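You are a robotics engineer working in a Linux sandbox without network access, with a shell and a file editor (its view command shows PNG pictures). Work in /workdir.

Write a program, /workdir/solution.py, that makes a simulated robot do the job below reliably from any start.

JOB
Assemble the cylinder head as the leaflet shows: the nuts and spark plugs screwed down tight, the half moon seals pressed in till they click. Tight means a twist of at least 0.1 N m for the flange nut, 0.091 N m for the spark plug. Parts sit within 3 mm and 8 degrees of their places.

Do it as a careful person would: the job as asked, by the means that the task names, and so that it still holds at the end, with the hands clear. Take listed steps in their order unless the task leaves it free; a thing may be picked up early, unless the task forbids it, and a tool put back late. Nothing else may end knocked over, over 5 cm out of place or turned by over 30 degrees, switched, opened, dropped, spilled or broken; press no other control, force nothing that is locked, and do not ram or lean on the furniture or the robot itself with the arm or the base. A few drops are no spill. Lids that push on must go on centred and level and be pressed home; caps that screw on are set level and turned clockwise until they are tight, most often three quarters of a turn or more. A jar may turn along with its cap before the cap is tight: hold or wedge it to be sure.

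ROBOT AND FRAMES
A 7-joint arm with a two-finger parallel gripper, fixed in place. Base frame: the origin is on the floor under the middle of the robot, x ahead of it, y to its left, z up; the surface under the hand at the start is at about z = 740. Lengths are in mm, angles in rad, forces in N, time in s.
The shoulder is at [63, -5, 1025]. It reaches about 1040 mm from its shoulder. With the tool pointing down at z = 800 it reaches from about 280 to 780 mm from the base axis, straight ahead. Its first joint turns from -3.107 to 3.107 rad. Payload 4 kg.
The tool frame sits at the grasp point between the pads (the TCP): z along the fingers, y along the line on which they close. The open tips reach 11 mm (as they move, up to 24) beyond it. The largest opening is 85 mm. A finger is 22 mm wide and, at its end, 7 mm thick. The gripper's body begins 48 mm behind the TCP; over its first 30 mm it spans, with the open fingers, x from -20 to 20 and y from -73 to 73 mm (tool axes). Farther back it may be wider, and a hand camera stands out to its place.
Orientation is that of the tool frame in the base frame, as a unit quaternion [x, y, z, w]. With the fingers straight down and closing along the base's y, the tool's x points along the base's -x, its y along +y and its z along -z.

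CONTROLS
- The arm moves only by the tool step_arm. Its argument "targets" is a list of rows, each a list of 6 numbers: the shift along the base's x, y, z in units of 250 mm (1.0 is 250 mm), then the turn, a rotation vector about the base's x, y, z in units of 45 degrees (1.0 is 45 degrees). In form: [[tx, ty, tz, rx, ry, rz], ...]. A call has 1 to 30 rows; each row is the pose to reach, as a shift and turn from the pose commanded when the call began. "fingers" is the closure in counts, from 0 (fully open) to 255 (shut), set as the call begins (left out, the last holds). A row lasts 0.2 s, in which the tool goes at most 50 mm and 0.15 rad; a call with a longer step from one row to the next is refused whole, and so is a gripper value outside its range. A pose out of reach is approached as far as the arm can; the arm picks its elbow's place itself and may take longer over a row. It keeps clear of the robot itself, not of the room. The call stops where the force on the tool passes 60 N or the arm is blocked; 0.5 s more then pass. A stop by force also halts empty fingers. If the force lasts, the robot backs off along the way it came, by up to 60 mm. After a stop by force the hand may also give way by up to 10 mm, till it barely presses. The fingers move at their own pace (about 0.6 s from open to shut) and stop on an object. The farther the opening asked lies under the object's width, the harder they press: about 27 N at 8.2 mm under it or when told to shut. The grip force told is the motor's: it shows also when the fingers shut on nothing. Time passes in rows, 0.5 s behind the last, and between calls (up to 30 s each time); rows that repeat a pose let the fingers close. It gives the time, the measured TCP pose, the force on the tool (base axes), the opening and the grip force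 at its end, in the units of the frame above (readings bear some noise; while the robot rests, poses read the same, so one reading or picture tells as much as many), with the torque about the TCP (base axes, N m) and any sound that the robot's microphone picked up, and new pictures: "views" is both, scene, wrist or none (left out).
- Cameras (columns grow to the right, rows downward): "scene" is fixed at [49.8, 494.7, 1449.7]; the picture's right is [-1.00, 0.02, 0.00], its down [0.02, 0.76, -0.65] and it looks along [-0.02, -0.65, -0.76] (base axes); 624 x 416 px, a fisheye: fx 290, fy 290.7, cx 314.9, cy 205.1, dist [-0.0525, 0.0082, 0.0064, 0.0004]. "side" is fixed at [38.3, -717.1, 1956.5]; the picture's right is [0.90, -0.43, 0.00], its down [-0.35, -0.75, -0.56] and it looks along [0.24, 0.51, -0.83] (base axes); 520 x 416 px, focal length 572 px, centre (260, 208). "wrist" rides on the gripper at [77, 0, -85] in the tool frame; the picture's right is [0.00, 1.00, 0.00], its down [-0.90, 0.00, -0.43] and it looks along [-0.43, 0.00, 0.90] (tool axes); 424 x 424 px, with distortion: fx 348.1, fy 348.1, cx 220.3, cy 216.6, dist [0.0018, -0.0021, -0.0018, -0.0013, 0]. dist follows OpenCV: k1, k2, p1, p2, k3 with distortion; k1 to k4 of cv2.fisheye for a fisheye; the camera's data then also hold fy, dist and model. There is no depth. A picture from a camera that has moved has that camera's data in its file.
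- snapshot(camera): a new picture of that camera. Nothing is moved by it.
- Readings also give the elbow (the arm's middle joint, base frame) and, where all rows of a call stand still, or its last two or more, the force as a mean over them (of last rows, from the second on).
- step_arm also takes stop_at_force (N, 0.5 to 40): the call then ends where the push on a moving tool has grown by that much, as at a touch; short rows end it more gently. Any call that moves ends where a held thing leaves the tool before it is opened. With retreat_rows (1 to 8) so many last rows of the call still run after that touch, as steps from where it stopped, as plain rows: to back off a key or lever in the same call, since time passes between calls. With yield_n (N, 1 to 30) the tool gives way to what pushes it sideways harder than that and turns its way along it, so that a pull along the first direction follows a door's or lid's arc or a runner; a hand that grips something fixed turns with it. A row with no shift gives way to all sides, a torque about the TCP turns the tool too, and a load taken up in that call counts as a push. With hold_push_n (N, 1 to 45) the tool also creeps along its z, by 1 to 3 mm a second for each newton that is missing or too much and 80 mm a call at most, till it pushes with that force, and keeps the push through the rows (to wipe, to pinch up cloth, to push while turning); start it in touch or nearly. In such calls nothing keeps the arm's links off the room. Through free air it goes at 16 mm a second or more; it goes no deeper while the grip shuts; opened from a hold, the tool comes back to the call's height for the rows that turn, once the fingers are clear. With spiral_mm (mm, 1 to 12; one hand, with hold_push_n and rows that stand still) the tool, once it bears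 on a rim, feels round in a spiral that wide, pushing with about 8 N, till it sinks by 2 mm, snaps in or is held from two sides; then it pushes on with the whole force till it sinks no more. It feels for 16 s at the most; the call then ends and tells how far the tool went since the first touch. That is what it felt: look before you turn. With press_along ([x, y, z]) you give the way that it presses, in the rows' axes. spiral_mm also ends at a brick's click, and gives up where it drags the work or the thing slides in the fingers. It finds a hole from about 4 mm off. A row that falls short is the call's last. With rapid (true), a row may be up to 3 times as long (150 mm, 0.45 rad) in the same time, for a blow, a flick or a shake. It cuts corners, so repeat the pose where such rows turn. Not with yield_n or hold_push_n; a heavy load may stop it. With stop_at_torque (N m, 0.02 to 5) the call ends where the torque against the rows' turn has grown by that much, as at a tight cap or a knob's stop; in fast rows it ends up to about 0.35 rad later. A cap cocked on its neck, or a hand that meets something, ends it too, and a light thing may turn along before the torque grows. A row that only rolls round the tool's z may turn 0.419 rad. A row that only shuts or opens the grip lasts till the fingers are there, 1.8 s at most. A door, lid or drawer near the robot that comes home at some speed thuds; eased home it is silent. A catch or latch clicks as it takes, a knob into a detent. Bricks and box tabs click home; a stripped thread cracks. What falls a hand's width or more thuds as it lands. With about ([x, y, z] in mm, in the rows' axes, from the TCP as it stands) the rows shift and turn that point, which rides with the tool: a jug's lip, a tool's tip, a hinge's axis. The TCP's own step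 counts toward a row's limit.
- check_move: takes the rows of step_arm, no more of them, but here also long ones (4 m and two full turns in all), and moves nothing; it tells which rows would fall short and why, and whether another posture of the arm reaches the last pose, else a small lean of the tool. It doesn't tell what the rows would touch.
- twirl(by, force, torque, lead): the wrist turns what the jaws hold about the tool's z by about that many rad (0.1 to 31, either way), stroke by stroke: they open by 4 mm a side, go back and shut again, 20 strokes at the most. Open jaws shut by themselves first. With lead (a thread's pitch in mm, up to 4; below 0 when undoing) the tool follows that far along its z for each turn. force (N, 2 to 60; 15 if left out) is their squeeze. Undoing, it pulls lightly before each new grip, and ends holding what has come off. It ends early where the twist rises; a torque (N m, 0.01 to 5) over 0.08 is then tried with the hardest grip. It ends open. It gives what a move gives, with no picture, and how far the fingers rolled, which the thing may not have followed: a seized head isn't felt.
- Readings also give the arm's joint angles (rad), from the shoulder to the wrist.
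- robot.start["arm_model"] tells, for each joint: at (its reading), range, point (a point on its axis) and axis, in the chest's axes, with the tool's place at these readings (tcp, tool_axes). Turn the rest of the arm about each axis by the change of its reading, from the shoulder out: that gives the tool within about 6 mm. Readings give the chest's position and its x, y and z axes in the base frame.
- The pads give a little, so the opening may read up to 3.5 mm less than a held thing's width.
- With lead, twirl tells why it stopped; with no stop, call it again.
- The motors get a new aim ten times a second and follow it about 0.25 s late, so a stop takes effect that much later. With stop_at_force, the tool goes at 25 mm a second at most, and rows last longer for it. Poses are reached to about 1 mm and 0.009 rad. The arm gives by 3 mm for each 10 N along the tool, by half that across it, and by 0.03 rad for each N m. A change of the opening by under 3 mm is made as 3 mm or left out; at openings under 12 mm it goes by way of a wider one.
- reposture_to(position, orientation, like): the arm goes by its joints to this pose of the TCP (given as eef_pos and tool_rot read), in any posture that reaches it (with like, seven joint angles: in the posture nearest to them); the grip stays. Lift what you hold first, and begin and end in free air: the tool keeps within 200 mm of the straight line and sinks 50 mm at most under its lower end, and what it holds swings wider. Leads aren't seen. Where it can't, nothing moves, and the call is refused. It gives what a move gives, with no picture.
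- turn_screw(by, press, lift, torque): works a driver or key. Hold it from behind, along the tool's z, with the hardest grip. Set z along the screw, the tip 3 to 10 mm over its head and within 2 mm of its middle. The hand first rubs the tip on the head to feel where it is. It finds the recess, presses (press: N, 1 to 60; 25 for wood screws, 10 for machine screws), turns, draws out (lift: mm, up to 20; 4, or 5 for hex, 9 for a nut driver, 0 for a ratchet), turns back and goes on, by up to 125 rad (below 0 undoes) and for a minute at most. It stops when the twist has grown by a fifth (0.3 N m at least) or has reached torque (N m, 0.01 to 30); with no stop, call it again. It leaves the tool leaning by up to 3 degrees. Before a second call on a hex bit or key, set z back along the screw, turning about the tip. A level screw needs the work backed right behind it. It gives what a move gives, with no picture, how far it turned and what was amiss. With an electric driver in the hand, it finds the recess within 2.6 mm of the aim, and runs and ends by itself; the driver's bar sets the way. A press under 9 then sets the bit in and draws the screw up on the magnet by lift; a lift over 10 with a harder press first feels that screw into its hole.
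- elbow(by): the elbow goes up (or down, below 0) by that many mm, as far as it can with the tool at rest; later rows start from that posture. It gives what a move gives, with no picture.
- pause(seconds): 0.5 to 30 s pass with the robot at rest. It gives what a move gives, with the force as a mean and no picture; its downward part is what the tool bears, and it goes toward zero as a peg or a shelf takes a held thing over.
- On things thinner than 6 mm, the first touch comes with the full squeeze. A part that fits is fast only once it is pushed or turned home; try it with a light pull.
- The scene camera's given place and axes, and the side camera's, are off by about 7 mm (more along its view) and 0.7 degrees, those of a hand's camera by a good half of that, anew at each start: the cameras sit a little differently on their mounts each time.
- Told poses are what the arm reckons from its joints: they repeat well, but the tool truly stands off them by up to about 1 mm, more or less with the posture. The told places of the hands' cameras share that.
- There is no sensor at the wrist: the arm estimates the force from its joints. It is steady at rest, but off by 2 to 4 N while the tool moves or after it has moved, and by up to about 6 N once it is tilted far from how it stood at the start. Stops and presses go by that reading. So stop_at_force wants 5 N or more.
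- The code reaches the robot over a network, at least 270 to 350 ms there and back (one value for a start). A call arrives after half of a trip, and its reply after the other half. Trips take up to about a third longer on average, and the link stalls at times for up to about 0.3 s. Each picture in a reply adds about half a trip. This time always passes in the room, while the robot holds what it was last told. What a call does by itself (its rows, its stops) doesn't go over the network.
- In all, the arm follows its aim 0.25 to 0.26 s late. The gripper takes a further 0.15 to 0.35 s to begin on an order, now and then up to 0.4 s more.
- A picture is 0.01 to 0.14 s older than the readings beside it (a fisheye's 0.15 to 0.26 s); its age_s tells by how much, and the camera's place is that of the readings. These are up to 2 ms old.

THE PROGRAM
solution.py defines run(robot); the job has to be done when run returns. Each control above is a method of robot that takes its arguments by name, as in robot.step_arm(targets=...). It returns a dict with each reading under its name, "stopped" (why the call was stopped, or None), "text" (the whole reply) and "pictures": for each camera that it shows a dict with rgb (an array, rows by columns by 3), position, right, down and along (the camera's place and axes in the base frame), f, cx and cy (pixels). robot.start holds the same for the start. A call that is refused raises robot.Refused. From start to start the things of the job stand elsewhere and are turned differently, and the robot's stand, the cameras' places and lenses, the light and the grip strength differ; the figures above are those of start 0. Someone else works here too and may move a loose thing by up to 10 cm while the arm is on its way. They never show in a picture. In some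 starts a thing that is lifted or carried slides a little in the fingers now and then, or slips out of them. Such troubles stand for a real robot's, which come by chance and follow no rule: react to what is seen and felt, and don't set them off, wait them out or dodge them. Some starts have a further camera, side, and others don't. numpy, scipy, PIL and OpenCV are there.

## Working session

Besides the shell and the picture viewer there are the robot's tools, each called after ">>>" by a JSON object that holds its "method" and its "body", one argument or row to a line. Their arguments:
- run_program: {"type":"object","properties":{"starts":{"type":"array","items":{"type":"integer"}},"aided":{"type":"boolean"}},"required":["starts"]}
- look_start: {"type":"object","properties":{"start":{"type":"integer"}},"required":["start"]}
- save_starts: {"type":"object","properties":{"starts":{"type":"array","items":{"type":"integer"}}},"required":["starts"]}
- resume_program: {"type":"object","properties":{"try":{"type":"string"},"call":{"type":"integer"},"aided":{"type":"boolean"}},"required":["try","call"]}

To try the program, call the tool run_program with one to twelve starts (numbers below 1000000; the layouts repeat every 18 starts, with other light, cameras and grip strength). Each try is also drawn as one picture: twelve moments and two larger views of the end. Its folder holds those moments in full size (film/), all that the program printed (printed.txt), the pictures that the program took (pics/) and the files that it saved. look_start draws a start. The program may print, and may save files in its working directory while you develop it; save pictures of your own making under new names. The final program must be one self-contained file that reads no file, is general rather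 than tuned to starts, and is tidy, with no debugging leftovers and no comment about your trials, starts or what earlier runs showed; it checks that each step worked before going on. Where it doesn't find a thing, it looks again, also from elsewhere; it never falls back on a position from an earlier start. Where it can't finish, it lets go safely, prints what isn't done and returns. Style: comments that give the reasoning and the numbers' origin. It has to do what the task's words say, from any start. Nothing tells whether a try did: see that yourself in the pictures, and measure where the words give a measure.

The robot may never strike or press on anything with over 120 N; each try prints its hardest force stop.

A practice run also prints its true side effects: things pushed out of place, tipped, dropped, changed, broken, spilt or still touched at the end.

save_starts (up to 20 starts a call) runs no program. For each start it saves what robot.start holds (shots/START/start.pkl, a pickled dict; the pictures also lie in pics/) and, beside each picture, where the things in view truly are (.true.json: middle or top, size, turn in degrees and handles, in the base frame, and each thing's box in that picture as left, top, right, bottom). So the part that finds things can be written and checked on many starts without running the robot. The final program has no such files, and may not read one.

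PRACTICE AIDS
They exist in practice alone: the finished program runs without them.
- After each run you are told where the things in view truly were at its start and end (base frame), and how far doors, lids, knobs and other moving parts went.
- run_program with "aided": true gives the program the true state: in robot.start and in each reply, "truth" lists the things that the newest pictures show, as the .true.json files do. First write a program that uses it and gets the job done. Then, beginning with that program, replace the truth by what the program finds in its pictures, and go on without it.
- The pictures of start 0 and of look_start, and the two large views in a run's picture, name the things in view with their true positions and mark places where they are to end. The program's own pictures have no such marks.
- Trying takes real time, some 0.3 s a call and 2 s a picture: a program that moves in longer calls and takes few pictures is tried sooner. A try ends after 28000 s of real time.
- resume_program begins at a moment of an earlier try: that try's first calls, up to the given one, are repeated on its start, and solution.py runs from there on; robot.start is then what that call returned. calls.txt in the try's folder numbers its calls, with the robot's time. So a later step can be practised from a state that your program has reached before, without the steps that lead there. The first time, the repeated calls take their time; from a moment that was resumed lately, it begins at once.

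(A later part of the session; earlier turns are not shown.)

View /workdir/tmp/a.png

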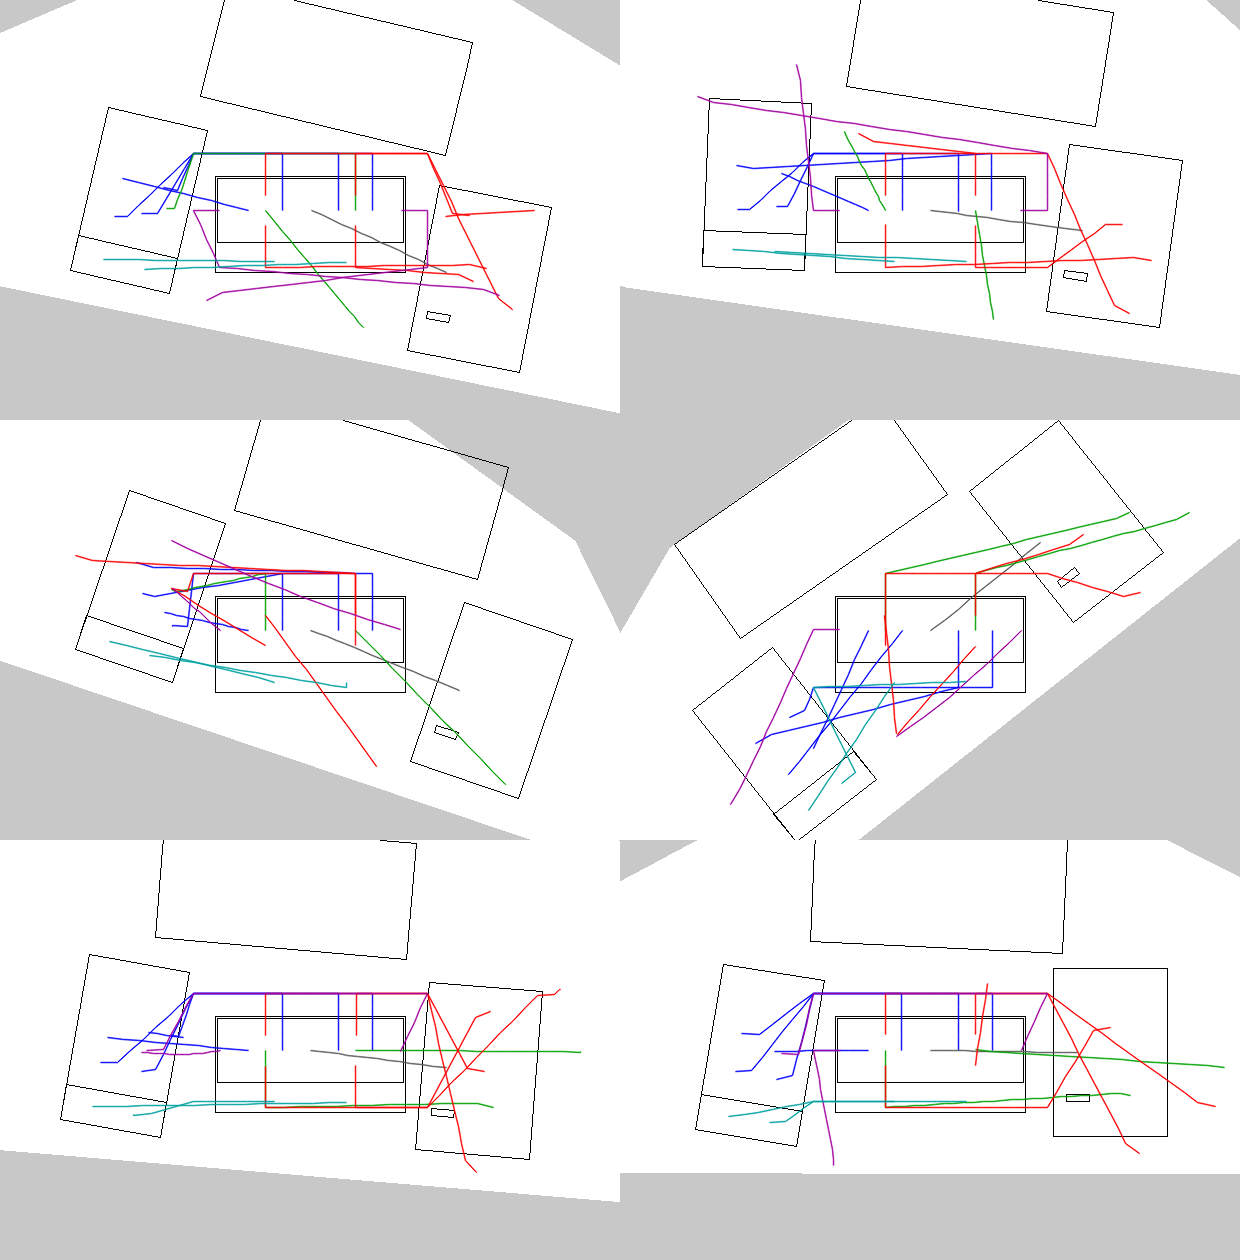

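```bash
cd /workdir && cat src/a_geom.py src/b_models.py
```

```text
"""Assembles the cylinder head: tappets, camshaft, bearing caps, flange nuts, half moon seals, spark plugs.

Everything is found with the hand camera, by fitting the edges of solid models to its pictures. A survey maps the
bench and calibrates the camera on the head. Then, for each part in the leaflet's order, the robot measures it from
close by, picks it (first standing it up elsewhere if it lies wrong), feels it into its seat, fastens it and looks
whether it is there. Whatever goes wrong, it looks afresh and goes on from what it sees.
"""
import collections
import functools
import itertools

import cv2
import numpy as np
from scipy.spatial import ConvexHull
from scipy.spatial.transform import Rotation, Slerp

# ---------------------------------------------------------------- geometry
# Lengths in mm, angles in rad. A pose is a 4 x 4 matrix in the base frame.

X, Y, Z = np.eye(3)
rad = np.radians
norm = np.linalg.norm
TABLE = 740.0                   # height of the bench, from the task


class Trouble(Exception):
    """A step did not work; the caller may look again and retry."""


class Stuck(Exception):
    """There is nothing left to try."""


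def unit(v):
    v = np.asarray(v, float)
    return v / (norm(v, axis=-1, keepdims=True) + 1e-12)


def wrap(a):
    return (a + np.pi) % (2 * np.pi) - np.pi


def rot(v):
    return Rotation.from_rotvec(v).as_matrix()


def rotvec(R):
    return Rotation.from_matrix(R[:3, :3]).as_rotvec()


def angle(a, b):
    return float(np.arccos(np.clip(unit(a) @ unit(b), -1, 1)))


def align(a, b):
    """The shortest turn that takes direction a to direction b."""
    return rot(unit(np.cross(a, b)) * angle(a, b))


def pose(p=(0, 0, 0), R=np.eye(3)):
    T = np.eye(4)
    T[:3, :3], T[:3, 3] = R, p
    return T


def turn(v):
    return pose(R=rot(v))


def inv(T):
    return pose(-T[:3, :3].T @ T[:3, 3], T[:3, :3].T)


def apply(T, P):
    return np.asarray(P, float) @ T[:3, :3].T + T[:3, 3]


def shifted(T, d):
    return pose(T[:3, 3] + d, T[:3, :3])


def backed(T, d):
    """A tool pose drawn back by d along its fingers."""
    return shifted(T, -d * T[:3, 2])


def nudged(T, x):
    """T shifted by x[:3] and turned by x[3:6], both in its own axes."""
    return T @ pose(x[:3], rot(x[3:6]))


def levelled(T, z):
    """T stood upright at the height z."""
    return pose((*T[:2, 3], z), align(T[:3, 2], Z) @ T[:3, :3])


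def heading(yaw, pitch=0.0, roll=0.0):
    """Tool axes with the fingers down and the hand camera looking towards yaw.

    pitch leans the fingers that way too (it lifts the camera), roll leans them sideways."""
    return rot(Z * yaw) @ rot(-Y * pitch) @ rot(X * roll) @ np.diag([-1.0, 1, -1])


def resampled(corners, step):
    """Points along a chain of corners, a step apart at the most."""
    return np.vstack([corners[0]] + [np.linspace(a, b, int(norm(b - a) / step) + 2)[1:]
                                     for a, b in zip(corners, corners[1:])])


def box(xs, ys, zs):
    return np.array(list(itertools.product(xs, ys, zs)), float)


def ring(centre, r, n, u=X, v=Y, start=0.0, end=2 * np.pi):
    t = np.linspace(start, end, n, endpoint=end - start < 6.28)[:, None]
    return np.asarray(centre, float) + r * (np.cos(t) * u + np.sin(t) * v)


def drum(a, b, r, n=12):
    """The corners of an n-sided cylinder from a to b."""
    R = align(Z, np.subtract(b, a))
    return np.vstack([ring(c, r, n, R[:, 0], R[:, 1]) for c in (a, b)])


class Body:
    """A solid made of convex pieces, each given by its corners."""

    def __init__(self, pieces):
        self.pieces = pieces
        planes, points = [], []
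        for corners in pieces:
            hull = ConvexHull(corners)
            faces = hull.equations
            planes.append(faces[np.unique(faces.round(3), axis=0, return_index=True)[1]])
            # Points along the creases stand for the piece when two bodies are tested for contact.
            for i, k in zip(*np.nonzero(hull.neighbors > np.arange(len(faces))[:, None])):
                if faces[i, :3] @ faces[hull.neighbors[i, k], :3] < 0.99:
                    a, b = corners[np.delete(hull.simplices[i], k)]
                    points.append(np.linspace(a, b, 2 + int(np.sqrt(norm(b - a)) * 0.7)))
        self.planes = np.vstack(planes)
        self.firsts = np.cumsum([0] + [len(p) for p in planes[:-1]])
        self.points = np.unique(np.vstack(points).round(2), axis=0)
        self.radius = norm(self.points, axis=1).max()

    def gap(self, P):
        """Distance from each point to the body (a lower bound; below 0 inside)."""
        return np.maximum.reduceat(self.planes[:, :3] @ P.T + self.planes[:, 3:], self.firsts).min(0)

    def lowest(self, T):
        """The height of the body's lowest point at the pose T."""
        return (self.points @ T[2, :3]).min() + T[2, 3]

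    def hides(self, P, eye, skin=0.4):
        """Whether the body, less its skin, lies between each point and the eye."""
        at_point = self.planes[:, :3] @ P.T + self.planes[:, 3:] + skin
        slope = self.planes[:, :3] @ (eye - P).T
        cross = -at_point / np.where(abs(slope) < 1e-9, 1e-9, slope)
        enter = np.maximum.reduceat(np.where(slope < 0, cross, 0), self.firsts)
        leave = np.minimum.reduceat(np.where(slope >= 0, cross, 1), self.firsts)
        return (np.maximum(enter, 0) < np.minimum(leave, 1)).any(0)


# ---------------------------------------------------------------- the things
# All sizes were measured with the hand camera. Edges are rows of a point and a direction.

def line(a, b, step=2.0):
    a, b = np.array(a, float), np.array(b, float)
    n = max(1, round(norm(b - a) / step))
    return np.c_[a + (b - a) * (np.arange(n)[:, None] + 0.5) / n, np.tile(unit(b - a), (n, 1))]


def chain(corners, step=2.0, closed=False):
    corners = list(corners) + list(corners[:1]) * closed
    return np.vstack([line(a, b, step) for a, b in zip(corners, corners[1:])])


def arc(centre, r, step=2.0, u=X, v=Y, start=0.0, end=2 * np.pi):
    n = max(3, round(r * (end - start) / step))
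    t = start + (end - start) * (np.arange(n)[:, None] + 0.5) / n
    return np.c_[centre + r * (np.cos(t) * u + np.sin(t) * v), np.cos(t) * v - np.sin(t) * u]


def frame(xs, ys, z, step):
    return chain(box(xs, ys, [z])[[0, 1, 3, 2]], step, closed=True)


def hexagon(flats, low, high, step):
    """The body and the edges of a hex whose flats face the y axis."""
    bottom, top = (ring(Z * z, flats / np.sqrt(3), 6) for z in (low, high))
    edges = [chain(top, step, True)] + [line(a, b, step) for a, b in zip(bottom, top)]
    return np.vstack([bottom, top]), np.vstack(edges)


class Shape:
    """A kind of thing: its body, its sharp edges, and its round stretches (a, b, r), whose outline moves with the eye.

    rests lists the ways it can lie, each as a tilt (rotation vector) and the turn after which it looks the same
    (both in degrees); spindle is the axis about which it is roundest and the number of turns about it that
    look unlike at a glance; colour is how it stands out from the wood."""

    def __init__(self, name, pieces, edges, rounds=(), step=2.0, rests=(), spindle=(Z, 1), colour="grey"):
        self.name, self.body, self.sharp, self.colour = name, Body(pieces), np.vstack(edges), colour
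        self.rests, self.spindle = [(rot(rad(tilt)), rad(period)) for tilt, period in rests], spindle
        self.axes = np.vstack([np.zeros((0, 7))] + [
            np.insert(line(a, b, step), 6, r, axis=1) for a, b, r in rounds])

    def edges(self, eye):
        """The edges that the shape does not itself hide from the eye (all in its own frame)."""
        centre, along, r = self.axes[:, :3], self.axes[:, 3:6], self.axes[:, 6:]
        side = unit(np.cross(along, eye - centre)) * r
        E = np.vstack([self.sharp, np.c_[centre + side, along], np.c_[centre - side, along]])
        return E[~self.body.hides(E[:, :3], eye)]


SIDES = (-1, 1)
# The head's frame lies on the bench below the middle of the camshaft, x along it, the plugs' shelf on -y.
RIM, FLOOR, SHELF, BOSS_TOP, STUD_TOP = 98.0, 73.0, 44.8, 65.3, 124.5
BORES = [(x, 0.0) for x in (-103.2, -46.8, 46.8, 103.2)]
TOWERS = [(-75.0, 0.0), (75.0, 0.0)]
STUDS = [(x, y) for x, _ in TOWERS for y in (-25.0, 25.0)]
NOTCHES = [(-151.0, 0.0), (151.0, 0.0)]
BOSSES = [(-60.0, -85.9), (60.0, -85.9)]


def head_shape():
    pieces = [box((-158, 158), (-103.5, 56.5), (0, SHELF)), box((-155, 155), (-52.6, 52.6), (0, FLOOR))]
    edges = [chain([(-158, -53, SHELF), (-158, -103.5, SHELF), (158, -103.5, SHELF), (158, -53, SHELF)], 7),
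             frame((-4, 4), (-31.7, 31.7), FLOOR, 4)]
    for s in SIDES:
        pieces += [box((-155, 155), (s * 46.2, s * 52.6), (FLOOR, RIM)),
                   box((s * 146.8, s * 155), (-52, 52), (FLOOR, RIM - 14.2)),
                   box((s * 66, s * 84), (-34, 34), (FLOOR, RIM - 10.3))]
        for x, y in ((155.1, 52.6), (146.8, 46.2)):
            edges += [chain([(-x, s * 14.2, RIM), (-x, s * y, RIM), (x, s * y, RIM), (x, s * 14.2, RIM)], 7),
                      arc((s * x, 0, RIM), 14.2, 5, Y, -Z, 0, np.pi)]
        edges += [arc((s * x, 0, RIM), 10.3, 5, Y, -Z, 0, np.pi) for x in (66, 84)]
        for k in SIDES:
            pieces += [box((s * 146.8, s * 155), (k * 14.2, k * 52), (FLOOR, RIM)),
                       box((s * 66, s * 84), (k * 10.3, k * 34), (FLOOR, RIM))]
            edges.append(frame((s * 66, s * 84), (k * 10.3, k * 34), RIM, 4.5))
    pieces += [drum((*p, RIM), (*p, STUD_TOP), 4, 6) for p in STUDS]
    pieces += [drum((*p, SHELF), (*p, BOSS_TOP), 14.1, 8) for p in BOSSES]
    edges += [arc((*p, FLOOR), 14.5, 3.5) for p in BORES] + [arc((*p, STUD_TOP), 3.6, 3) for p in STUDS]
    edges += [arc((*p, BOSS_TOP), r, 3.5) for p in BOSSES for r in (6.1, 14.1)]
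    return Shape("cylinder head", pieces, edges, [((*p, RIM), (*p, STUD_TOP), 3.8) for p in STUDS], 5)


# Each part's frame lies at the middle of its bounds, with z up as it is fitted.
def tappet_shape():
    rims = [(Z * s * z, r) for s in SIDES for z, r in ((12, 13.1), (11, 14))]       # both ends are chamfered alike
    return Shape("tappet", [drum(Z * -11.7, Z * 11.7, 14, 16)], [arc(*rim, 2.5) for rim in rims],
                 [(Z * -11, Z * 11, 14)], 5, rests=[(X * 0, 1), (X * 90, 180)])


def camshaft_shape():
    def lobe(x, nose):
        """A base circle of 13 mm and a nose of 5 mm, 14 mm apart; their tangents meet them at 0.96 rad."""
        return np.vstack([ring(X * x, 13, 12, nose, Z, 0.96, 2 * np.pi - 0.96),
                          ring(X * x + 14 * nose, 5, 5, nose, Z, -0.96, 0.96)])

    pieces, edges, rounds = [drum(X * -3, X * 3, 28.5), drum(X * -120, X * 120, 9.3, 8)], [], []
    for s in SIDES:
        edges += [arc(X * s * x, r, 4, Y, Z) for x, r in ((3, 27.5), (63, 10), (87, 10), (120, 9))]
        rounds += [(X * s * a, X * s * b, r)
                   for a, b, r in ((3, 41, 9), (53, 63, 9), (63, 87, 10), (87, 97, 9), (109, 120, 9))]
        for ends, nose in (((41, 53), Y * s), ((97, 109), -Y * s)):
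            faces = [lobe(s * x, nose) for x in ends]
            pieces.append(np.vstack(faces))
            edges += [chain(face, 4, True) for face in faces]
    return Shape("camshaft", pieces, edges, rounds, 4, spindle=(X, 1))


def cap_shape():
    pieces, edges = [box((-9, 9), (-11, 11), (1.3, 9))], [frame((-9, 9), (-34, 34), 9, 2.5)]
    for s in SIDES:
        pieces.append(box((-9, 9), (s * 10.3, s * 34), (-9, 9)))
        edges += [frame((-9, 9), (s * 10.3, s * 34), -9, 2.5), arc((s * 9, 0, -9), 10.3, 2, Y, Z, 0, np.pi)]
        edges += [arc((0, s * 25, k * 9), 4.5, 1.5) for k in SIDES]
        edges += [line((k * 9, s * 34, -9), (k * 9, s * 34, 9), 2.5) for k in SIDES]
    return Shape("bearing cap", pieces, edges, rests=[(X * 0, 180), (Y * 90, 360), (Y * 180, 180), (X * 11, 360)],
                 spindle=(Y, 16))


def nut_shape():
    hex_body, hex_edges = hexagon(13, -3.5, 5.5, 1.5)
    edges = [hex_edges, arc(Z * -5.5, 8.5, 1.5), arc(Z * -3.5, 8.5, 2.5)] + [arc(Z * s * 5.5, 4.2, 1) for s in SIDES]
    return Shape("flange nut", [hex_body, drum(Z * -5.5, Z * -3.5, 8.5)], edges, colour="brass",
                 rests=[(X * 0, 60), (X * 180, 60), (X * 100, 360), (X * 40, 360)])


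def seal_shape():
    def half(xs, r):
        return np.vstack([ring((x, 0, 8.7), r, 9, Y, -Z, 0, np.pi) for x in xs])

    pieces, edges = [half((-4.4, 4.4), 14.2)], []
    for s in SIDES:
        pieces.append(half((s * 4.4, s * 7.5), 17.4))
        outline = [(7.5, -17.4), (7.5, 17.4), (4.4, 17.4), (4.4, 14.2), (-4.4, 14.2), (-4.4, 17.4), (-7.5, 17.4)]
        edges += [chain([(s * x, s * y, 8.7) for x, y in outline], 1.5),
                  arc((s * 7.5, 0, 8.7), 17.4, 1.5, Y, -Z, 0, np.pi),
                  arc((s * 4.4, 0, 8.7), 17.4, 3, Y, -Z, 0, np.pi)]
    return Shape("half moon seal", pieces, edges, colour="black", spindle=(X, 18),
                 rests=[(X * 0, 180), (X * 180, 180), (Y * 90, 360), (X * 20, 360), (X * 40, 360), (X * 65, 360)])


def plug_shape():
    hex_body, hex_edges = hexagon(16, -16, -6, 2)
    rounds = [(Z * 27, Z * 34.5, 3), (Z * -6, Z * 25, 5.3), (Z * -34.5, Z * -21.5, 6)]
    pieces = [hex_body, drum(Z * -21.5, Z * -16, 8.3, 8)] + [drum(*r, 8) for r in rounds]
    edges = [hex_edges, arc(Z * 34.5, 3, 1.5), arc(Z * 27, 3, 1.5), arc(Z * -6, 5.3), arc(Z * -21.5, 8.3, 3),
             arc(Z * -34.5, 6, 3)]
    return Shape("spark plug", pieces, edges, rounds, rests=[(X * 0, 60), (X * 92, 360)])


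HEAD, TAPPET, CAMSHAFT, CAP = head_shape(), tappet_shape(), camshaft_shape(), cap_shape()
NUT, SEAL, PLUG = nut_shape(), seal_shape(), plug_shape()
# Bodies have no holes, so here a part may seem to reach into the head: in the bores and plug holes, round the studs.
SOCKETS = Body([drum((*p, FLOOR - 13), (*p, FLOOR + 1), 16.5) for p in BORES]
               + [drum((*p, BOSS_TOP - 14), (*p, BOSS_TOP + 1), 8) for p in BOSSES]
               + [drum((*p, RIM), (*p, STUD_TOP + 1), 5) for p in STUDS])

# The leaflet leans back from its front edge on a foot plate. The boards lie under the parts at the start:
# one with a block for the plugs and two cradles, one with two saddles for the camshaft.
LEAFLET = Shape("leaflet", [np.vstack([box((-210, 210), (-2, 191), (0, 4)), box((-210, 210), (147, 153), [266])])],
                [frame((-210, 210), (-1, 191), 3, 12),
                 chain([(-210, 0, 4), (-210, 148, 265), (210, 148, 265), (210, 0, 4)], 12)])
PLUG_BOARD = Shape("plugs' board", [box((-85, 85), (-140, 140), (0, 9)), box((-85, 85), (-140, -80), (0, 21))]
                   + [box((s * 31, s * 39), (76, 124), (0, 28)) for s in SIDES],
                   [frame((-85, 85), (-80, 140), 8, 8), frame((-85, 85), (-140, -80), 21, 8)])
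CAM_BOARD = Shape("camshaft's board", [box((-140, 140), (-150, 40), (0, 9))]
                  + [box((s * 69, s * 81), (-19, 19), (0, 41)) for s in SIDES],
                  [frame((-140, 140), (-149.5, 40), 8, 8)])

STROKE = 85.3                   # the jaws' largest opening


def tip_reach(width):
    """How far the finger tips stand beyond the TCP: 11 mm when open, up to 24 on their 57.5 mm links."""
    return np.sqrt(57.5 ** 2 - (37 - (STROKE - width) / 2) ** 2) - 33


@functools.lru_cache(maxsize=None)
def fingers(width):
    """The pads and their linkage in the tool frame, at an opening in whole mm."""
    tip, h = tip_reach(width), width / 2
    pieces = []
    for s in SIDES:
        pieces += [box((-11, 11), (s * h, s * (h + 7.5)), (tip - 38, tip)),
                   np.vstack([box((-8, 8), (s * (h + 7), s * (h + 9)), [tip - 17]),
                              box((-14, 14), (s * (h + 7), s * (h + 31)), [tip - 40])]),
                   np.vstack([box((-20, 20), (s * h, s * (h + 31)), [tip - 40]),
                              box((-20, 20), (0, s * max(h + 31, 64)), (-62, -95))])]
    return Body(pieces)


# The gripper's body, the hand camera, a box opposite it, the arm's own camera and its wrist.
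PALM = Body([box((-20, 20), (-42, 42), (-48, -78)), drum(Z * -76, Z * -145, 1) * [39, 44, 1],
             box((30, 103), (-23, 23), (-125, -76)), box((-53, -30), (-25, 25), (-130, -75)),
             box((30, 90), (-47, 47), (-175, -145)), drum(Z * -140, Z * -310, 48)])
```

```bash
cd /workdir && cat src/f_plan.py
```

```text
# ---------------------------------------------------------------- planning

FAR = 40.0                      # gaps wider than this don't matter
HOVER = 45.0                    # the hand comes in along its fingers from this far back
SNUG = 1.2                      # the least room for a finger: the arm is true to about 1 mm

# jaws: the ways to pinch the part, each an axis, the width along it and a point between the pads; the first is
#       the one for fitting, with the finger tips at the height tips
# turns: how many turns about its z leave the part the same
# entry: how far above its seat the part first meets the head
Handling = collections.namedtuple("Handling", "jaws tips turns entry")
HANDLING = {
    TAPPET: Handling([(Y, 28, Z * 0)], 3, 24, 12),
    CAMSHAFT: Handling([(X, 6, Z * 20)], 12, 2, 28),
    CAP: Handling([(Y, 68, Z * 0), (X, 18, Z * 2), (Z, 18, Y * 21)], -6, 2, STUD_TOP - RIM),
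    NUT: Handling([(Y, 13, Z * 1)], -2, 6, 8.5),
    SEAL: Handling([(X, 15, Z * 1), (Y, 34.8, Z * 8.2), (Z, 17.4, Z * 0)], -2, 2, 18),
    PLUG: Handling([(Y, 10.6, Z * 10), (Y, 17.5, Z * -10), (Z, 69, Z * 0)], -2, 12, 12.8),
}
HOLDERS = {board: Body(board.body.pieces[1:]) for board in BOARDS}

# T is the tool's pose for the grip, g the part's pose in the tool frame once it is held; the jaws stand at
# opening before and after; cost ranks the grips.
Grip = collections.namedtuple("Grip", "T g width opening cost")


def variants(shape):
    n = HANDLING[shape].turns
    return [turn(Z * 2 * np.pi * k / n) for k in range(n)]


def tool_at(tips, y, z, width):
    return pose(tips - z * tip_reach(width), np.column_stack([np.cross(y, z), y, z]))


def grips_at(part, T, width, cost, wider=0):
    """The grip with 5 mm of play on each side, and with 3 for tight places; none if the arm can't get there."""
    cost += strain(T)
    wider = max(wider, 3 * (part.shape is NUT))     # for its flange
    g = inv(T) @ part.T
    if part.shape is TAPPET and g[2, 2] > 0:        # either end will do for its top
        g = g @ turn(X * np.pi)
    return [Grip(T, g, width, width + wider + play, cost + extra)
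            for play, extra in ((10, 0), (6, 0.8)) if cost < np.inf]


def fitting_grips(part):
    """The grips along the part's own axis. The camshaft's gear can be taken anywhere round its rim."""
    handling = HANDLING[part.shape]
    axis, width, _ = handling.jaws[0]
    upright = tool_at(Z * handling.tips, axis, -Z, width)
    leans = rad(range(-180, 180, 15)) if part.shape is CAMSHAFT else [0]
    poses = [(part.T @ S @ turn(axis * lean) @ upright, lean) for S in variants(part.shape) for lean in leans]
    return [grip for T, lean in poses if T[2, 2] < -0.6 for grip in grips_at(part, T, width, 3 * abs(lean))]


def leaning_grips(part, askew=np.zeros(3)):
    """Grips on a part as it lies, with the hand leaning about the jaws' axis. A leaning pad reaches down only
    with one corner, so the part is also tried off the pad's middle. With askew (a rotation vector) the hand is
    turned by that much, and the jaws turn the part after it as they shut."""
    shape, grips = part.shape, []
    floor = shape.body.lowest(part.T) + (2.7 if shape is NUT else 2)        # a nut's flange is 2 mm thick
    # A plug that is held level by its ceramic swings down and slips out; its weight is in the hex.
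    jaws = HANDLING[shape].jaws[int(shape is PLUG and abs(part.T[2, 2]) < 0.8):]
    for (axis, width, point), S in itertools.product(jaws, variants(shape)[::1 + (shape is TAPPET)]):
        p = apply(part.T @ S, point)
        turned = Thing(shape, pose(p) @ turn(askew) @ pose(-p) @ part.T)
        y = (turned.T @ S)[:3, :3] @ axis
        if abs(y[2]) > (0.55 if HANDLING[shape].turns < 12 else 0.27):
            continue
        sides = SIDES if axis is Z else [1]         # the variants reverse the other axes
        if axis is Z and S[0, 0] < 1:
            continue
        for side, lean, shift in itertools.product(sides, rad(range(-56, 57, 8)), (-7, -4, 0, 4, 7)):
            z = rot(y * lean) @ unit(y * y[2] - Z)
            x = np.cross(y, z)
            corner = p[2] + shift * x[2] - 11 * abs(x[2]) - (width / 2 + 10) * abs(y[2])
            deepest = min(7, (corner - floor) / -z[2])
            for depth in np.arange(deepest, 0.5, -3.5):
                cost = 4 / (min(depth, 11 - abs(shift)) + 1) + lean ** 2 + 2 * abs(y[2]) + (axis is Z)
                grips += grips_at(turned, tool_at(p + shift * x + depth * z, side * y, z, width), width, cost,
                                  min(22, 2 * shape.body.radius - width) * norm(askew))
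    return grips


def crude_grips(part):
    """Upright grips across a part from any side; the jaws turn it as they shut."""
    P, width = apply(part.T, part.shape.body.points), min(jaws[1] for jaws in HANDLING[part.shape].jaws)
    grips = []
    for y, depth, shift in itertools.product(ring(Z * 0, 1, 36), (8, 4), (-3, 0, 3)):
        span = np.ptp(P @ y)
        if span < STROKE - 12:
            T = tool_at(part.at - Z * depth + np.cross(y, Z) * shift, y, -Z, width)
            grips += grips_at(part, T, width, 6 / depth + abs(shift) / 6, span - width)
    return grips


def clearance(things, T, width, held=None):
    """The least gap between the hand at T and the bench or the things. held is a Thing in the tool frame."""
    riders = [(fingers(min(85, round(width))), T, 0), (PALM, T, 2)]      # the palm's model is coarse
    if held:
        riders.append((held.shape.body, T @ held.T, 0))
    centres = np.array([thing.at for thing in things]).reshape(-1, 3)
    radii = np.array([thing.shape.body.radius for thing in things])
    least = FAR
    for body, A, spare in riders:
        least, back = min(least, body.lowest(A) - TABLE - spare), inv(A)
        for i in np.flatnonzero(body.gap(apply(back, centres)) - radii - spare < least):
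            other, B = things[i].shape.body, back @ things[i].T
            gap = other.gap(apply(inv(B), body.points)).min()
            if gap < FAR + 20:
                least = min(least, gap - spare, body.gap(apply(B, other.points)).min() - spare)
    return least


def cheapest(options, surcharge):
    """The (cost, option) that is cheapest with its surcharge, which is slow to work out and never below 0."""
    best = np.inf, None
    for cost, option in sorted(options, key=lambda o: o[0]):
        if cost >= best[0]:
            break
        best = min(best, (cost + surcharge(option), option), key=lambda o: o[0])
    return best


def looking(mount, target, distance, yaw, pitch):
    """The tool pose that has the target in the middle of the hand camera's picture."""
    R = heading(yaw, pitch)
    return pose(target - R @ (mount.T[:3, 3] + distance * mount.T[:3, 2]), R)


def azimuth(p):
    return np.arctan2(p[1] - SHOULDER[1], p[0] - SHOULDER[0])


class Planner:
    """Chooses views, grips and ways that the arm can reach and that touch nothing known."""

    def __init__(self, scene, mount):
        self.scene, self.mount = scene, mount
        self.shunned = []           # places that turned out to be no good for putting a part down

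    def route(self, arm, T, width, held):
        """Up, across and down, as low as is clear. Nothing overhangs, so only the way across is checked. Longer
        ways pass over the head's height wherever it is, since someone may have moved it."""
        things = self.scene.things()
        hanging = max(25, apply(held.T, held.shape.body.points)[:, 2].max()) if held else 25
        heights = [TABLE + STUD_TOP + hanging + extra for extra in (25, 60, 110, 170, 240)]
        if norm(T[:3, 3] - arm.T[:3, 3]) < 120:
            heights[:0] = [0, max(T[2, 3], arm.T[2, 3]) + 20]
        for over in heights:
            legs = arm.legs(T, over, 30 if held else 44)
            margin = min(18, clearance(things, T, width, held) - 1) if over == 0 else 18
            for across in (self.detours(legs[1]) if held and held.shape is not CAMSHAFT else []) + [legs[1]]:
                if all(clearance(things, P, width, held) > margin for P in across):
                    # The arm cuts a corner unless the pose there is repeated.
                    return [P for leg in (legs[0], across, legs[2]) for P in leg + leg[-1:]]
        raise Trouble("there is no free way")

    def detours(self, path):
        """Up to three safer ways to carry a part than this path, by one or two points 40 mm off the cam box.
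        Little that falls into that box can be got out again, and nothing that falls off the bench."""
        def risk(points):
            p = apply(inv(H), points)
            danger = np.maximum(np.min([175 - abs(p[:, 0]), 72 - abs(p[:, 1])], 0) / 20,
                                1 - self.scene.plan.inside(points) / 120).clip(0, 1)
            return norm(np.diff(points, axis=0), axis=1) @ (1 + 10 * danger[1:])

        H, given = self.scene.head.T, np.array([P[:3, 3] for P in path])
        x, y, z = apply(inv(H), given[-1])
        stops = apply(H, np.vstack([box((-195, x, 195), (-95, 95), [z]), box((-195, 195), [y], [z])]))
        ways = [np.array([given[0], *via, given[-1]]) for n in (1, 2) for via in itertools.permutations(stops, n)]
        found = []
        for way in sorted(ways, key=lambda way: risk(resampled(way, 10)))[:3]:
            if risk(resampled(way, 10)) < 0.85 * risk(resampled(given, 10)):
                points = resampled(way, min(30, norm(np.diff(way, axis=0), axis=1).sum() / len(path)))
                turns = Slerp(np.linspace(0, 1, len(path)), Rotation.from_matrix([P[:3, :3] for P in path]))
                found.append([pose(*P) for P in zip(points, turns(np.linspace(0, 1, len(points))).as_matrix())])
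        return [way for way in found if all(strain(P) < np.inf for P in way)]

    def vantages(self, target, distance, width, held=None, but=(), turn_by=0.0):
        """Two tool poses from which the camera sees the target, if it can with 40 degrees between the views."""
        things = self.scene.things()
        blockers = solids(self.scene.things(but))
        P = target + box(*[(-8, 8)] * 2, [6])
        options = []
        for more, yaw, pitch in itertools.product((0, 50, 110), turn_by + rad(range(0, 360, 30)),
                                                  rad([12, 0, -15, -35, -50])):
            T = looking(self.mount, target, distance + more, yaw, pitch)
            if strain(T) < np.inf:
                options.append((strain(T) + more / 60 + 0.5 * abs(pitch), T))

        def hindrance(T):
            eye = (T @ self.mount.T)[:3, 3]
            if clearance(things, T, width, held) < 20:
                return np.inf
            return 5 * np.any([body.hides(apply(inv(B), P), apply(inv(B), eye), 1) for body, B in blockers], 0).mean()

        _, first = cheapest(options, hindrance)
        if first is None:
            raise Trouble("there is nowhere to look from")
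        sight = first[:3, :3] @ self.mount.T[:3, 2]
        _, second = cheapest([(cost + 6 * max(0, 0.7 - angle(T[:3, :3] @ self.mount.T[:3, 2], sight)), T)
                              for cost, T in options], hindrance)
        return [first, second]

    def effort(self, T, grip, but=()):
        """The cost of working the jaws at T and of the way there along the fingers; inf if that won't go."""
        things = self.scene.things(but)
        cost = max(strain(T), strain(backed(T, HOVER)), strain(shifted(T, Z * 25)))
        if cost == np.inf or any(clearance(things, T, width) < SNUG for width in (grip.opening, grip.width)):
            return np.inf
        room = min(clearance(things, backed(T, d), grip.opening) for d in (3.5, 15, 30, HOVER))
        return cost + 0.4 * max(0, 6 - room) if room > SNUG else np.inf

    def placing(self, shape, seat, grip):
        """The cost of the best way to set a part on its seat with this grip, and the seat turned that way.
        A loose thing that seems to bar every way may not be there; the way down is felt."""
        def effort(turned):
            T = self.scene.head.T @ turned @ inv(grip.g)
            cost = self.effort(T, grip)
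            return cost if cost < np.inf else 10 + self.effort(T, grip, self.scene.loose)

        return cheapest([(0, seat @ S) for S in variants(shape)], effort)

    def direct(self, part, seat, usable):
        """The grip with which a part can go straight to its seat, or None. A nut has to be truly in line with the
        hand, which is sure only if it stood level."""
        if part.shape is NUT and angle(part.T[:3, 2], Z) > 0.05:
            return None

        def surcharge(grip):
            cost = self.effort(grip.T, grip, [part])
            # Grips along the part's axis are all alike at the seat.
            return cost + self.placing(part.shape, seat, grip)[0] if cost < np.inf and grip.g[2, 2] > -0.99 else cost

        return cheapest([(grip.cost, grip) for grip in fitting_grips(part) if usable(grip)], surcharge)[1]

    def restaging(self, part, usable):
        """The grip for bringing a part to a better place, and more upright if it isn't; None if there is none.
        Square grips are tried first, then ever more askew ones. A nut can be taken at any turn about its axis."""
        def rounds():
            if part.shape is CAMSHAFT:
                yield fitting_grips(part)
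                return
            spin = part.T[:3, 2] if part.shape is NUT else Z
            twists = [spin * a for a in rad([-20, -10, 10, 20] + [-30, 30] * (part.shape is NUT))]
            tilts = [rad(12) * side + Z * twist for side in ring(Z * 0, 1, 6) for twist in rad([-15, 0, 15])]
            for turns in ([Z * 0], twists, tilts):
                yield [grip for askew in turns for grip in leaning_grips(part, askew)]
            yield crude_grips(part)

        for grips in rounds():
            _, grip = cheapest([(grip.cost + self.laying(part.shape, grip)[0], grip) for grip in grips if usable(grip)],
                               lambda grip: self.effort(grip.T, grip, [part]))
            if grip:
                return grip
        return None

    def dragging(self, part):
        """For a part that is too hemmed in for the jaws: the tool pose that has the shut finger tips on its top,
        and the shortest shift that takes it to where it can be gripped. None if there is no such."""
        others = self.scene.things([part])
        top = np.array([*part.at[:2], apply(part.T, part.shape.body.points)[:, 2].max()])
        for shift in np.vstack([ring(Z * 0, r, 12) for r in (12, 24)]):
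            halfway, moved = (Thing(part.shape, shifted(part.T, k * shift + Z)) for k in (0.5, 1))
            if max(overlap(halfway, others), overlap(moved, others)) < 1:
                poses = [tool_at(top + 3 * unit(shift), y, -Z, 0) for y in ring(Z * 0, 1, 12)]
                _, T = cheapest([(strain(T), T) for T in poses], lambda T: 0 if min(
                    clearance(others, P, 0) for P in (T, shifted(T, shift), backed(T, 20))) > SNUG else np.inf)
                if T is not None and any(self.effort(grip.T, grip, [part]) < np.inf for grip in crude_grips(moved)):
                    return T, shift
        return None

    @staticmethod
    def laying(shape, grip):
        """The best lean for letting go of a part on a flat top: (cost, lean, the TCP's height over the top)."""
        leans = rad(np.arange(-60.0, 41, 2))
        ups = -np.column_stack([np.sin(leans), 0 * leans, np.cos(leans)])       # the vertical, in tool axes
        height = np.max([spare - (points @ ups.T).min(0) for points, spare in (
            (apply(grip.g, shape.body.points), 0), (fingers(round(grip.width)).points, 2.5), (PALM.points, 8))], 0)
        tilt = np.arccos(np.clip(ups @ grip.g[:3, 2], -1, 1))
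        if shape is PLUG:       # on its 12 mm thread it stands only if it is let go upright
            tilt[tilt > 0.15] = np.pi / 2
        costs = 5 * tilt + 0.15 * (height + ups @ grip.g[:3, 3]) + leans ** 2
        i = costs.argmin()
        return costs[i], leans[i], height[i]

    def free_spots(self, start):
        """Flat, bare places in easy reach, well away from the bench's edge and from all things: (cost, point).
        The way from start should be short, and not lead over the open head."""
        scene, plan = self.scene, self.scene.plan
        cells, bare = plan.cells[::6, ::6].reshape(-1, 2), plan.bare[::6, ::6].ravel()
        P = np.c_[cells, np.full(len(cells), TABLE + 12)]
        room = np.min([HOLDERS.get(thing.shape, thing.shape.body).gap(apply(inv(thing.T), P))
                       for thing in scene.things()], 0)
        r, inside, away = norm(cells - SHOULDER[:2], axis=1), plan.inside(cells), norm(P - scene.head.at, axis=1)
        costs = (np.maximum(0, abs(r - 470) - 70) / 60 + np.maximum(0, 110 - inside) / 25
                 + np.maximum(0, 70 - room) / 15 + 2 * (1 - bare) + (away / 300) ** 2)
        spots = []
        for i in np.flatnonzero((room > 35) & (inside > 50) & (bare > 0.55) & (r > 300) & (r < 640) & (away < 520)):
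            heights = scene.supports(P[i], 38)
            if len(heights) == 1:
                way = np.linspace((*start[:2], P[i, 2]), P[i], 20)
                crossing = np.mean(HEAD.body.gap(apply(inv(scene.head.T), way)) < 10)
                costs[i] += norm(way[-1] - way[0]) * (1 + 5 * crossing) / 500
                costs[i] += 8 * sum(norm(cells[i] - p[:2]) < 60 for p in self.shunned)
                spots.append((costs[i], np.array([*cells[i], heights[0]])))
        return sorted(spots, key=lambda spot: spot[0])[:25]

    def putting_down(self, shape, grip, start):
        """The tool pose in which to let go of a held part, such that it can be taken again. If it won't come to
        stand upright, it is turned so that the hand can right it next by leaning sideways, where the arm has most
        play, and towards free room."""
        _, lean, height = self.laying(shape, grip)
        things, held, options = self.scene.things(), Thing(shape, grip.g), []
        lying = heading(0, lean)[2] @ grip.g[:3, 2] < 0.8
        for (cost, spot), yaw in itertools.product(self.free_spots(start), rad(range(0, 360, 30))):
            R = heading(yaw + azimuth(spot), lean)
            T = pose(spot + Z * height - (R @ grip.g[:3, 3]) * [1, 1, 0], R)
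            options.append((cost + strain(T) + 3 * lying * abs(R @ grip.g[:3, 2] @ rot(Z * azimuth(spot))[:, 0]), T))

        def surcharge(T):
            if clearance(things, shifted(T, Z * 6), grip.width, held) < 4:
                return np.inf
            part = T @ grip.g
            if lying:
                top = np.arctan2(part[1, 2], part[0, 2])
                again = 3 * (clearance(things, pose(part[:3, 3] + Z * 40, heading(top, rad(-50))), STROKE) < 5)
            else:
                grips = fitting_grips(Thing(shape, part if shape is CAMSHAFT else levelled(part, part[2, 3])))
                again = min(6, cheapest([(g.cost, g) for g in grips], lambda g: self.effort(g.T, g))[0])
            return self.effort(T, grip) + again

        return cheapest(options, surcharge)[1]
```

```bash
cd /workdir && sed -n 1,270p src/g_job.py
```

```text
# ---------------------------------------------------------------- the job

# The leaflet's steps: each part and its seat in the head's frame.
STEPS = ([(TAPPET, pose((*p, FLOOR))) for p in BORES] + [(CAMSHAFT, pose(Z * RIM))]
         + [(CAP, pose((*p, RIM + 9))) for p in TOWERS] + [(NUT, pose((*p, RIM + 23.5))) for p in STUDS]
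         + [(SEAL, pose((*p, RIM - 8.7))) for p in NOTCHES] + [(PLUG, pose((*p, BOSS_TOP + 21.5))) for p in BOSSES])
TIGHT = {NUT: 0.1, PLUG: 0.091}     # N m, from the task
LEAD = 1.25                         # the pitch of both threads
TRIES = 12                          # for each part
HIGH = TABLE + 320                  # the hand clears all that stands on the bench; the leaflet is 266 mm tall


def squeeze(grip):
    """The opening to ask for: 8.2 mm under a part's width gives the full force."""
    return max(0, grip.width - 12)


class Job:
    def __init__(self, robot):
        self.robot, self.arm = robot, Arm(robot)
        self.mount = Mount(self.arm.T, robot.start["pictures"]["wrist"])
        self.mishaps = Trouble, robot.Refused, ValueError       # the last from a picture with nothing in it to fit
        self.scene = self.planner = None
        self.before = None                  # the head's pose and its portraits, to tell later what is new on it
        self.held = self.grip = None        # the part in the jaws (in the tool frame) and how it was gripped
        self.as_seen = None                 # where the camera last saw that part, in the tool frame
        self.lost = None                    # a part that has gone astray, where it last was
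        self.fallen = set()                 # the kinds of part of which one has fallen over the head
        self.failed = []                    # tool poses in which a grip went wrong
        self.searches = 0                   # how many of the wide searches have been made for the present part

    # ------------------------------------------------------------ moving and looking

    def drive(self, path, **options):
        """Follows a path. Only a move that is meant to end at a touch may stop early."""
        done = self.arm.follow(path, **options)
        self.check_hold()
        if not done and "stop_at_force" not in options:
            raise Trouble(f"the arm stopped: {self.arm.stopped or 'out of reach'}")

    def check_hold(self):
        """Empty jaws go on shutting to the width they were asked for."""
        if self.held and (self.arm.width < squeeze(self.grip) + 1.5 or "left the tool" in self.arm.stopped):
            self.lost, self.held = Thing(self.held.shape, self.arm.T @ self.held.T), None
            raise Trouble(f"the {self.lost.shape.name} slipped out of the jaws")

    def slide(self, T, step=25.0, **options):
        self.drive(line_path(self.arm.T, T, step), **options)

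    def feel(self, start, end, force, step=4.0):
        """Goes slowly along the line from start to end, till something pushes back with the force."""
        self.drive(line_path(start, end, step), stop_at_force=force)

    def go(self, T, opening=None, **options):
        """Goes to T by a free way, setting the jaws on the way."""
        if opening is not None:
            options["fingers"] = counts(opening)
        self.unwind()
        self.drive(self.planner.route(self.arm, T, max(self.arm.width, opening or 0), self.held), **options)

    def unwind(self, anyway=False):
        """The arm places its elbow itself, and with the upper arm upright the first and third joints can wind up
        against each other. Well before one meets its end, the arm takes its usual posture again, high up."""
        bearing = to_polar(self.arm.T)[0]
        if anyway or max(abs(self.arm.joints[2]), abs(self.arm.joints[0] - bearing)) > 1.45:
            self.arm.rise(HIGH + 50)
            T = from_polar([np.clip(bearing, -1, 1), 500, HIGH + 50, 0, 0, 0])
            if self.arm.T[2, 3] > HIGH - 20:
                self.arm.note(self.robot.reposture_to(position=T[:3, 3].tolist(), like=posture(T).tolist(),
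                                                      orientation=Rotation.from_matrix(T[:3, :3]).as_quat().tolist()))
            self.check_hold()

    def jaws(self, width, **options):
        self.arm.stand(1, fingers=counts(width), **options)

    def picture(self):
        """The picture that came with the last move."""
        return View(self.arm.reply["pictures"]["wrist"], self.arm.T, self.arm.width, self.mount)

    def look(self, target, distance, but=(), turn_by=0.0):
        """Two pictures of a point from different sides."""
        opening = None if self.held else STROKE
        poses = self.planner.vantages(target, distance, opening or self.arm.width, self.held, but, turn_by)
        views = []
        for T in sorted(poses, key=lambda T: norm(rotvec(inv(self.arm.T) @ T))):
            self.go(T, opening, views="wrist")
            views.append(self.picture())
        return views

    def look_from_above(self, T, over=HIGH):
        """A picture from T, or from as near to it as the arm gets, by a way so high that no map is needed."""
        options = {} if self.held else {"fingers": 0}
        self.unwind()
        path = [P for leg in self.arm.legs(T, over, 44) for P in leg]
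        if not self.arm.follow(path, rest=1, views="wrist", **options):
            self.check_hold()
            self.arm.follow([self.arm.T], views="wrist")
        self.check_hold()
        return self.picture()

    def sweep(self, azimuths, radius, distance, pitch):
        """Pictures of a ring of the bench round the robot, beginning at the nearer end."""
        if radius < 450:        # further round, the folded arm would meet the cameras' mast
            azimuths = azimuths - max(0, azimuths.max() - np.pi / 2) - min(0, azimuths.min() + np.pi / 2)
        azimuths = sorted(azimuths, reverse=bool(azimuth(self.arm.T[:3, 3]) > azimuths.mean()))
        targets = [np.array([*SHOULDER[:2], TABLE]) + radius * rot(Z * a)[:, 0] for a in azimuths]
        return [self.look_from_above(looking(self.mount, p, distance, azimuth(p) + np.pi, pitch)) for p in targets]

    def portray(self, head):
        """Four pictures of the head from different places and sides."""
        bearing = azimuth(head[:3, 3])
        left = np.sign(head[:3, 0] @ rot(Z * bearing)[:, 1])
        poses = [looking(self.mount, apply(head, (x * left, -20, 85)), 290, bearing + rad(180 + yaw), rad(pitch))
                 for x, yaw, pitch in ((60, 100, 0), (70, 0, -18), (-70, 0, 8), (-60, -100, 0))]
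        return [self.look_from_above(T, 0) for T in poses]

    def survey(self):
        """Maps the bench from a near ring of pictures and a far ring round the head. The head's portraits also
        tell how the camera truly sits on the hand."""
        self.unwind(anyway=True)
        views = self.sweep(rad([90, 54, 18, -18, -54, -90]), 370, 450, rad(-10))
        self.mount.learn_wood(views)
        fit = find_head(Plan(views))
        if not fit or fit.match < 0.45:     # a wrong place reaches 0.37
            views += self.sweep(rad([-70, -42, -14, 14, 42, 70]), 600, 440, rad(-20))
            fit = find_head(Plan(views))
        if not fit:
            raise Trouble("the cylinder head is not in sight")
        views += self.sweep(azimuth(fit.T[:3, 3]) + rad([-56, -28, 0, 28, 56]), 670, 440, rad(-24))
        portraits = self.portray(fit.T)
        head = calibrate(fit.T, portraits)
        self.scene = Scene(Plan(views), Thing(HEAD, head))
        if not self.scene.find_leaflet():
            views += self.sweep(azimuth(head[:3, 3]) + rad([-36, -12, 12, 36]), 760, 500, rad(-15))
            self.scene = Scene(Plan(views), Thing(HEAD, head))
            self.scene.find_leaflet()
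        self.planner = Planner(self.scene, self.mount)
        self.scene.take_stock(views + portraits)
        self.before = head, portraits

    def seek_head(self, head):
        """Finds the head again after it has been moved, by up to 100 mm."""
        p = head[:3, 3] + Z * 60
        views = [self.look_from_above(looking(self.mount, p, 420, azimuth(p) + yaw, rad(-10)))
                 for yaw in rad([130, 230])]
        fit = locate(HEAD, views, [levelled(head, TABLE)], 130, 0.8, 4)
        if not fit or fit.match < 0.35:
            raise Trouble("the cylinder head is lost")
        return fit.T

    def fit_head(self, views, hidden):
        """The head in these pictures, which the fitted parts and the hidden solids partly cover. The search
        reaches past the spacing of its parallel edges, in case it has been pushed a little."""
        T, blockers = levelled(self.scene.head.T, TABLE), solids(self.scene.assembly()[1:]) + hidden
        fit = Fit(HEAD, T, views, STANDING, (6, 4, 2, 2), blockers)
        pushed = locate(HEAD, views, [T], 16, 0.06, 2, blockers=blockers)
        return pushed if pushed and pushed.match > fit.match + 0.03 else fit

    def measure_head(self, shape, seat, tried=0):
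        """Two pictures of a seat, from other sides each time it is tried. They bring the head's pose up to date."""
        head = self.scene.head
        for attempt in range(tried, tried + 3):
            views = self.look(apply(head.T, seat[:3, 3] + Z * 15), 240, turn_by=rad(10 * attempt))
            fit = self.fit_head(views, [(shape.body, head.T @ seat)])
            if fit.match > 0.4:
                head.T = fit.T
                return views
            head.T = self.seek_head(head.T)
        raise Trouble("the cylinder head could not be measured")

    # ------------------------------------------------------------ finding a part

    def find(self, shape):
        """A part of this shape, measured from close by. The credible ones on the map come first, then what the
        wide searches turn up, and last the doubtful ones."""
        scene = self.scene
        if self.lost:
            lost, self.lost, self.searches = self.lost, None, 0
            if not self.search_near(lost) and scene.head_gap(lost.at) < 150:
                self.search_head(lost.shape)
        for _ in range(25):
            part = scene.likeliest(shape)
            if self.searches < 2 and (part is None or scene.credit(part, shape) < CREDIBLE):
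                self.searches += 1
                if not self.search_bench(shape):
                    self.search_head(shape)
                continue
            if part is None:
                break
            known = list(scene.loose)
            found = self.look_closely(part)
            if found and found.shape is shape:
                return found
            # Someone may have moved it, unless these pictures have shown where to.
            if not found and (part.checked or part.merit > CLEAR) and not scene.stray(part) and (
                    sum(t.shape is part.shape for t in scene.loose) < sum(t.shape is part.shape for t in known)):
                self.search_near(part)
        raise Stuck(f"no {shape.name} is to be found")

    def search_near(self, lost):
        """Looks round the last place of a part that has been moved or has fallen. True if it turns up."""
        self.scene.losses.append(lost.at)
        return self.scene.seek(lost.shape, self.look(np.array([*lost.at[:2], TABLE + 10]), 340, turn_by=rad(15)))

    def search_head(self, shape):
        """Takes the head's portraits again and looks closely where something new lies on it or beside it."""
        views = self.portray(self.scene.head.T)
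        self.scene.seek(shape, views)
        for mark in self.scene.changes(shape, *self.before, views):
            if self.look_closely(mark):
                break

    def look_closely(self, part):
        return self.scene.review(self.look(part.at, 170 + part.shape.body.radius, [part]), part)

    def search_bench(self, shape):
        """Looks over the whole bench again, each time from other places. True if a part of that shape turns up."""
        side = (-1) ** self.searches
        bearing = azimuth(self.scene.head.at) + rad(6 * side)
        return self.scene.seek(shape, self.sweep(bearing + rad([-64, -32, 0, 32, 64]), 360, 400, rad(8 * side - 12))
                               + self.sweep(bearing + rad([-52, -26, 0, 26, 52]), 620, 400, rad(-10 * side - 25)))

    # ------------------------------------------------------------ getting a part

    def fetch(self, shape, seat):
        """Ends with a part in the jaws, held so that it can go on its seat. A part that is out of easy reach,
        hemmed in or lying wrong is first put down elsewhere, upright, in up to three steps."""
        def usable(grip):
            return not any(norm(grip.T[:3, 3] - T[:3, 3]) < 8 and norm(rotvec(inv(T) @ grip.T)) < 0.3
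                           for T in self.failed)

        for _ in range(4):
            part = self.find(shape)
            grip = self.planner.direct(part, seat, usable)
            if grip:
                return self.pick(part, grip)
            if part.T[2, 2] > 0.99:     # it stands upright, so its place is at fault
                self.planner.shunned.append(part.at)
            grip = self.planner.restaging(part, usable)
            if grip:
                self.pick(part, grip, square=False)
                self.put_down()
            else:
                self.failed = []
                self.drag(part)
        raise Trouble(f"a {shape.name} won't stand upright")

    def drag(self, part):
        """Slides a hemmed-in part into the open; the finger tips hold better on it than it does on the metal."""
        way = self.planner.dragging(part)
        if not way:
            self.scene.refuted.append(part.at)      # the others first
            raise Trouble(f"a {part.shape.name} lies where the hand can't get at it")
        T, shift = way
        self.go(backed(T, HOVER), 0)
        self.feel(backed(T, HOVER), backed(T, -5), 6)
        self.drive(line_path(self.arm.T, shifted(self.arm.T, shift), 3), hold_push_n=8)
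        self.slide(backed(self.arm.T, HOVER), 15)
        part.T = shifted(part.T, shift)

    def reach_for(self, part, grip):
        """Brings the open jaws round a part, after a last look that it is still there."""
        shape, T = part.shape, grip.T
        self.go(backed(T, HOVER), grip.opening, views="wrist")
        view = self.picture()
        blockers = in_the_way(solids(self.scene.things([part])), [view], part.at, shape.body.radius)
        check = Fit(shape, part.T, [view], [3, 3, 0.3, 0.01, 0.01, 0.1], (6, 4, 2, 2), blockers)
        if check.seen > 25 and (check.match < 0.22 or norm(check.T[:3, 3] - part.at) > 3):
            raise Trouble(f"the {shape.name} is no longer where it was")
        self.feel(backed(T, HOVER), T, 8, 5)
```

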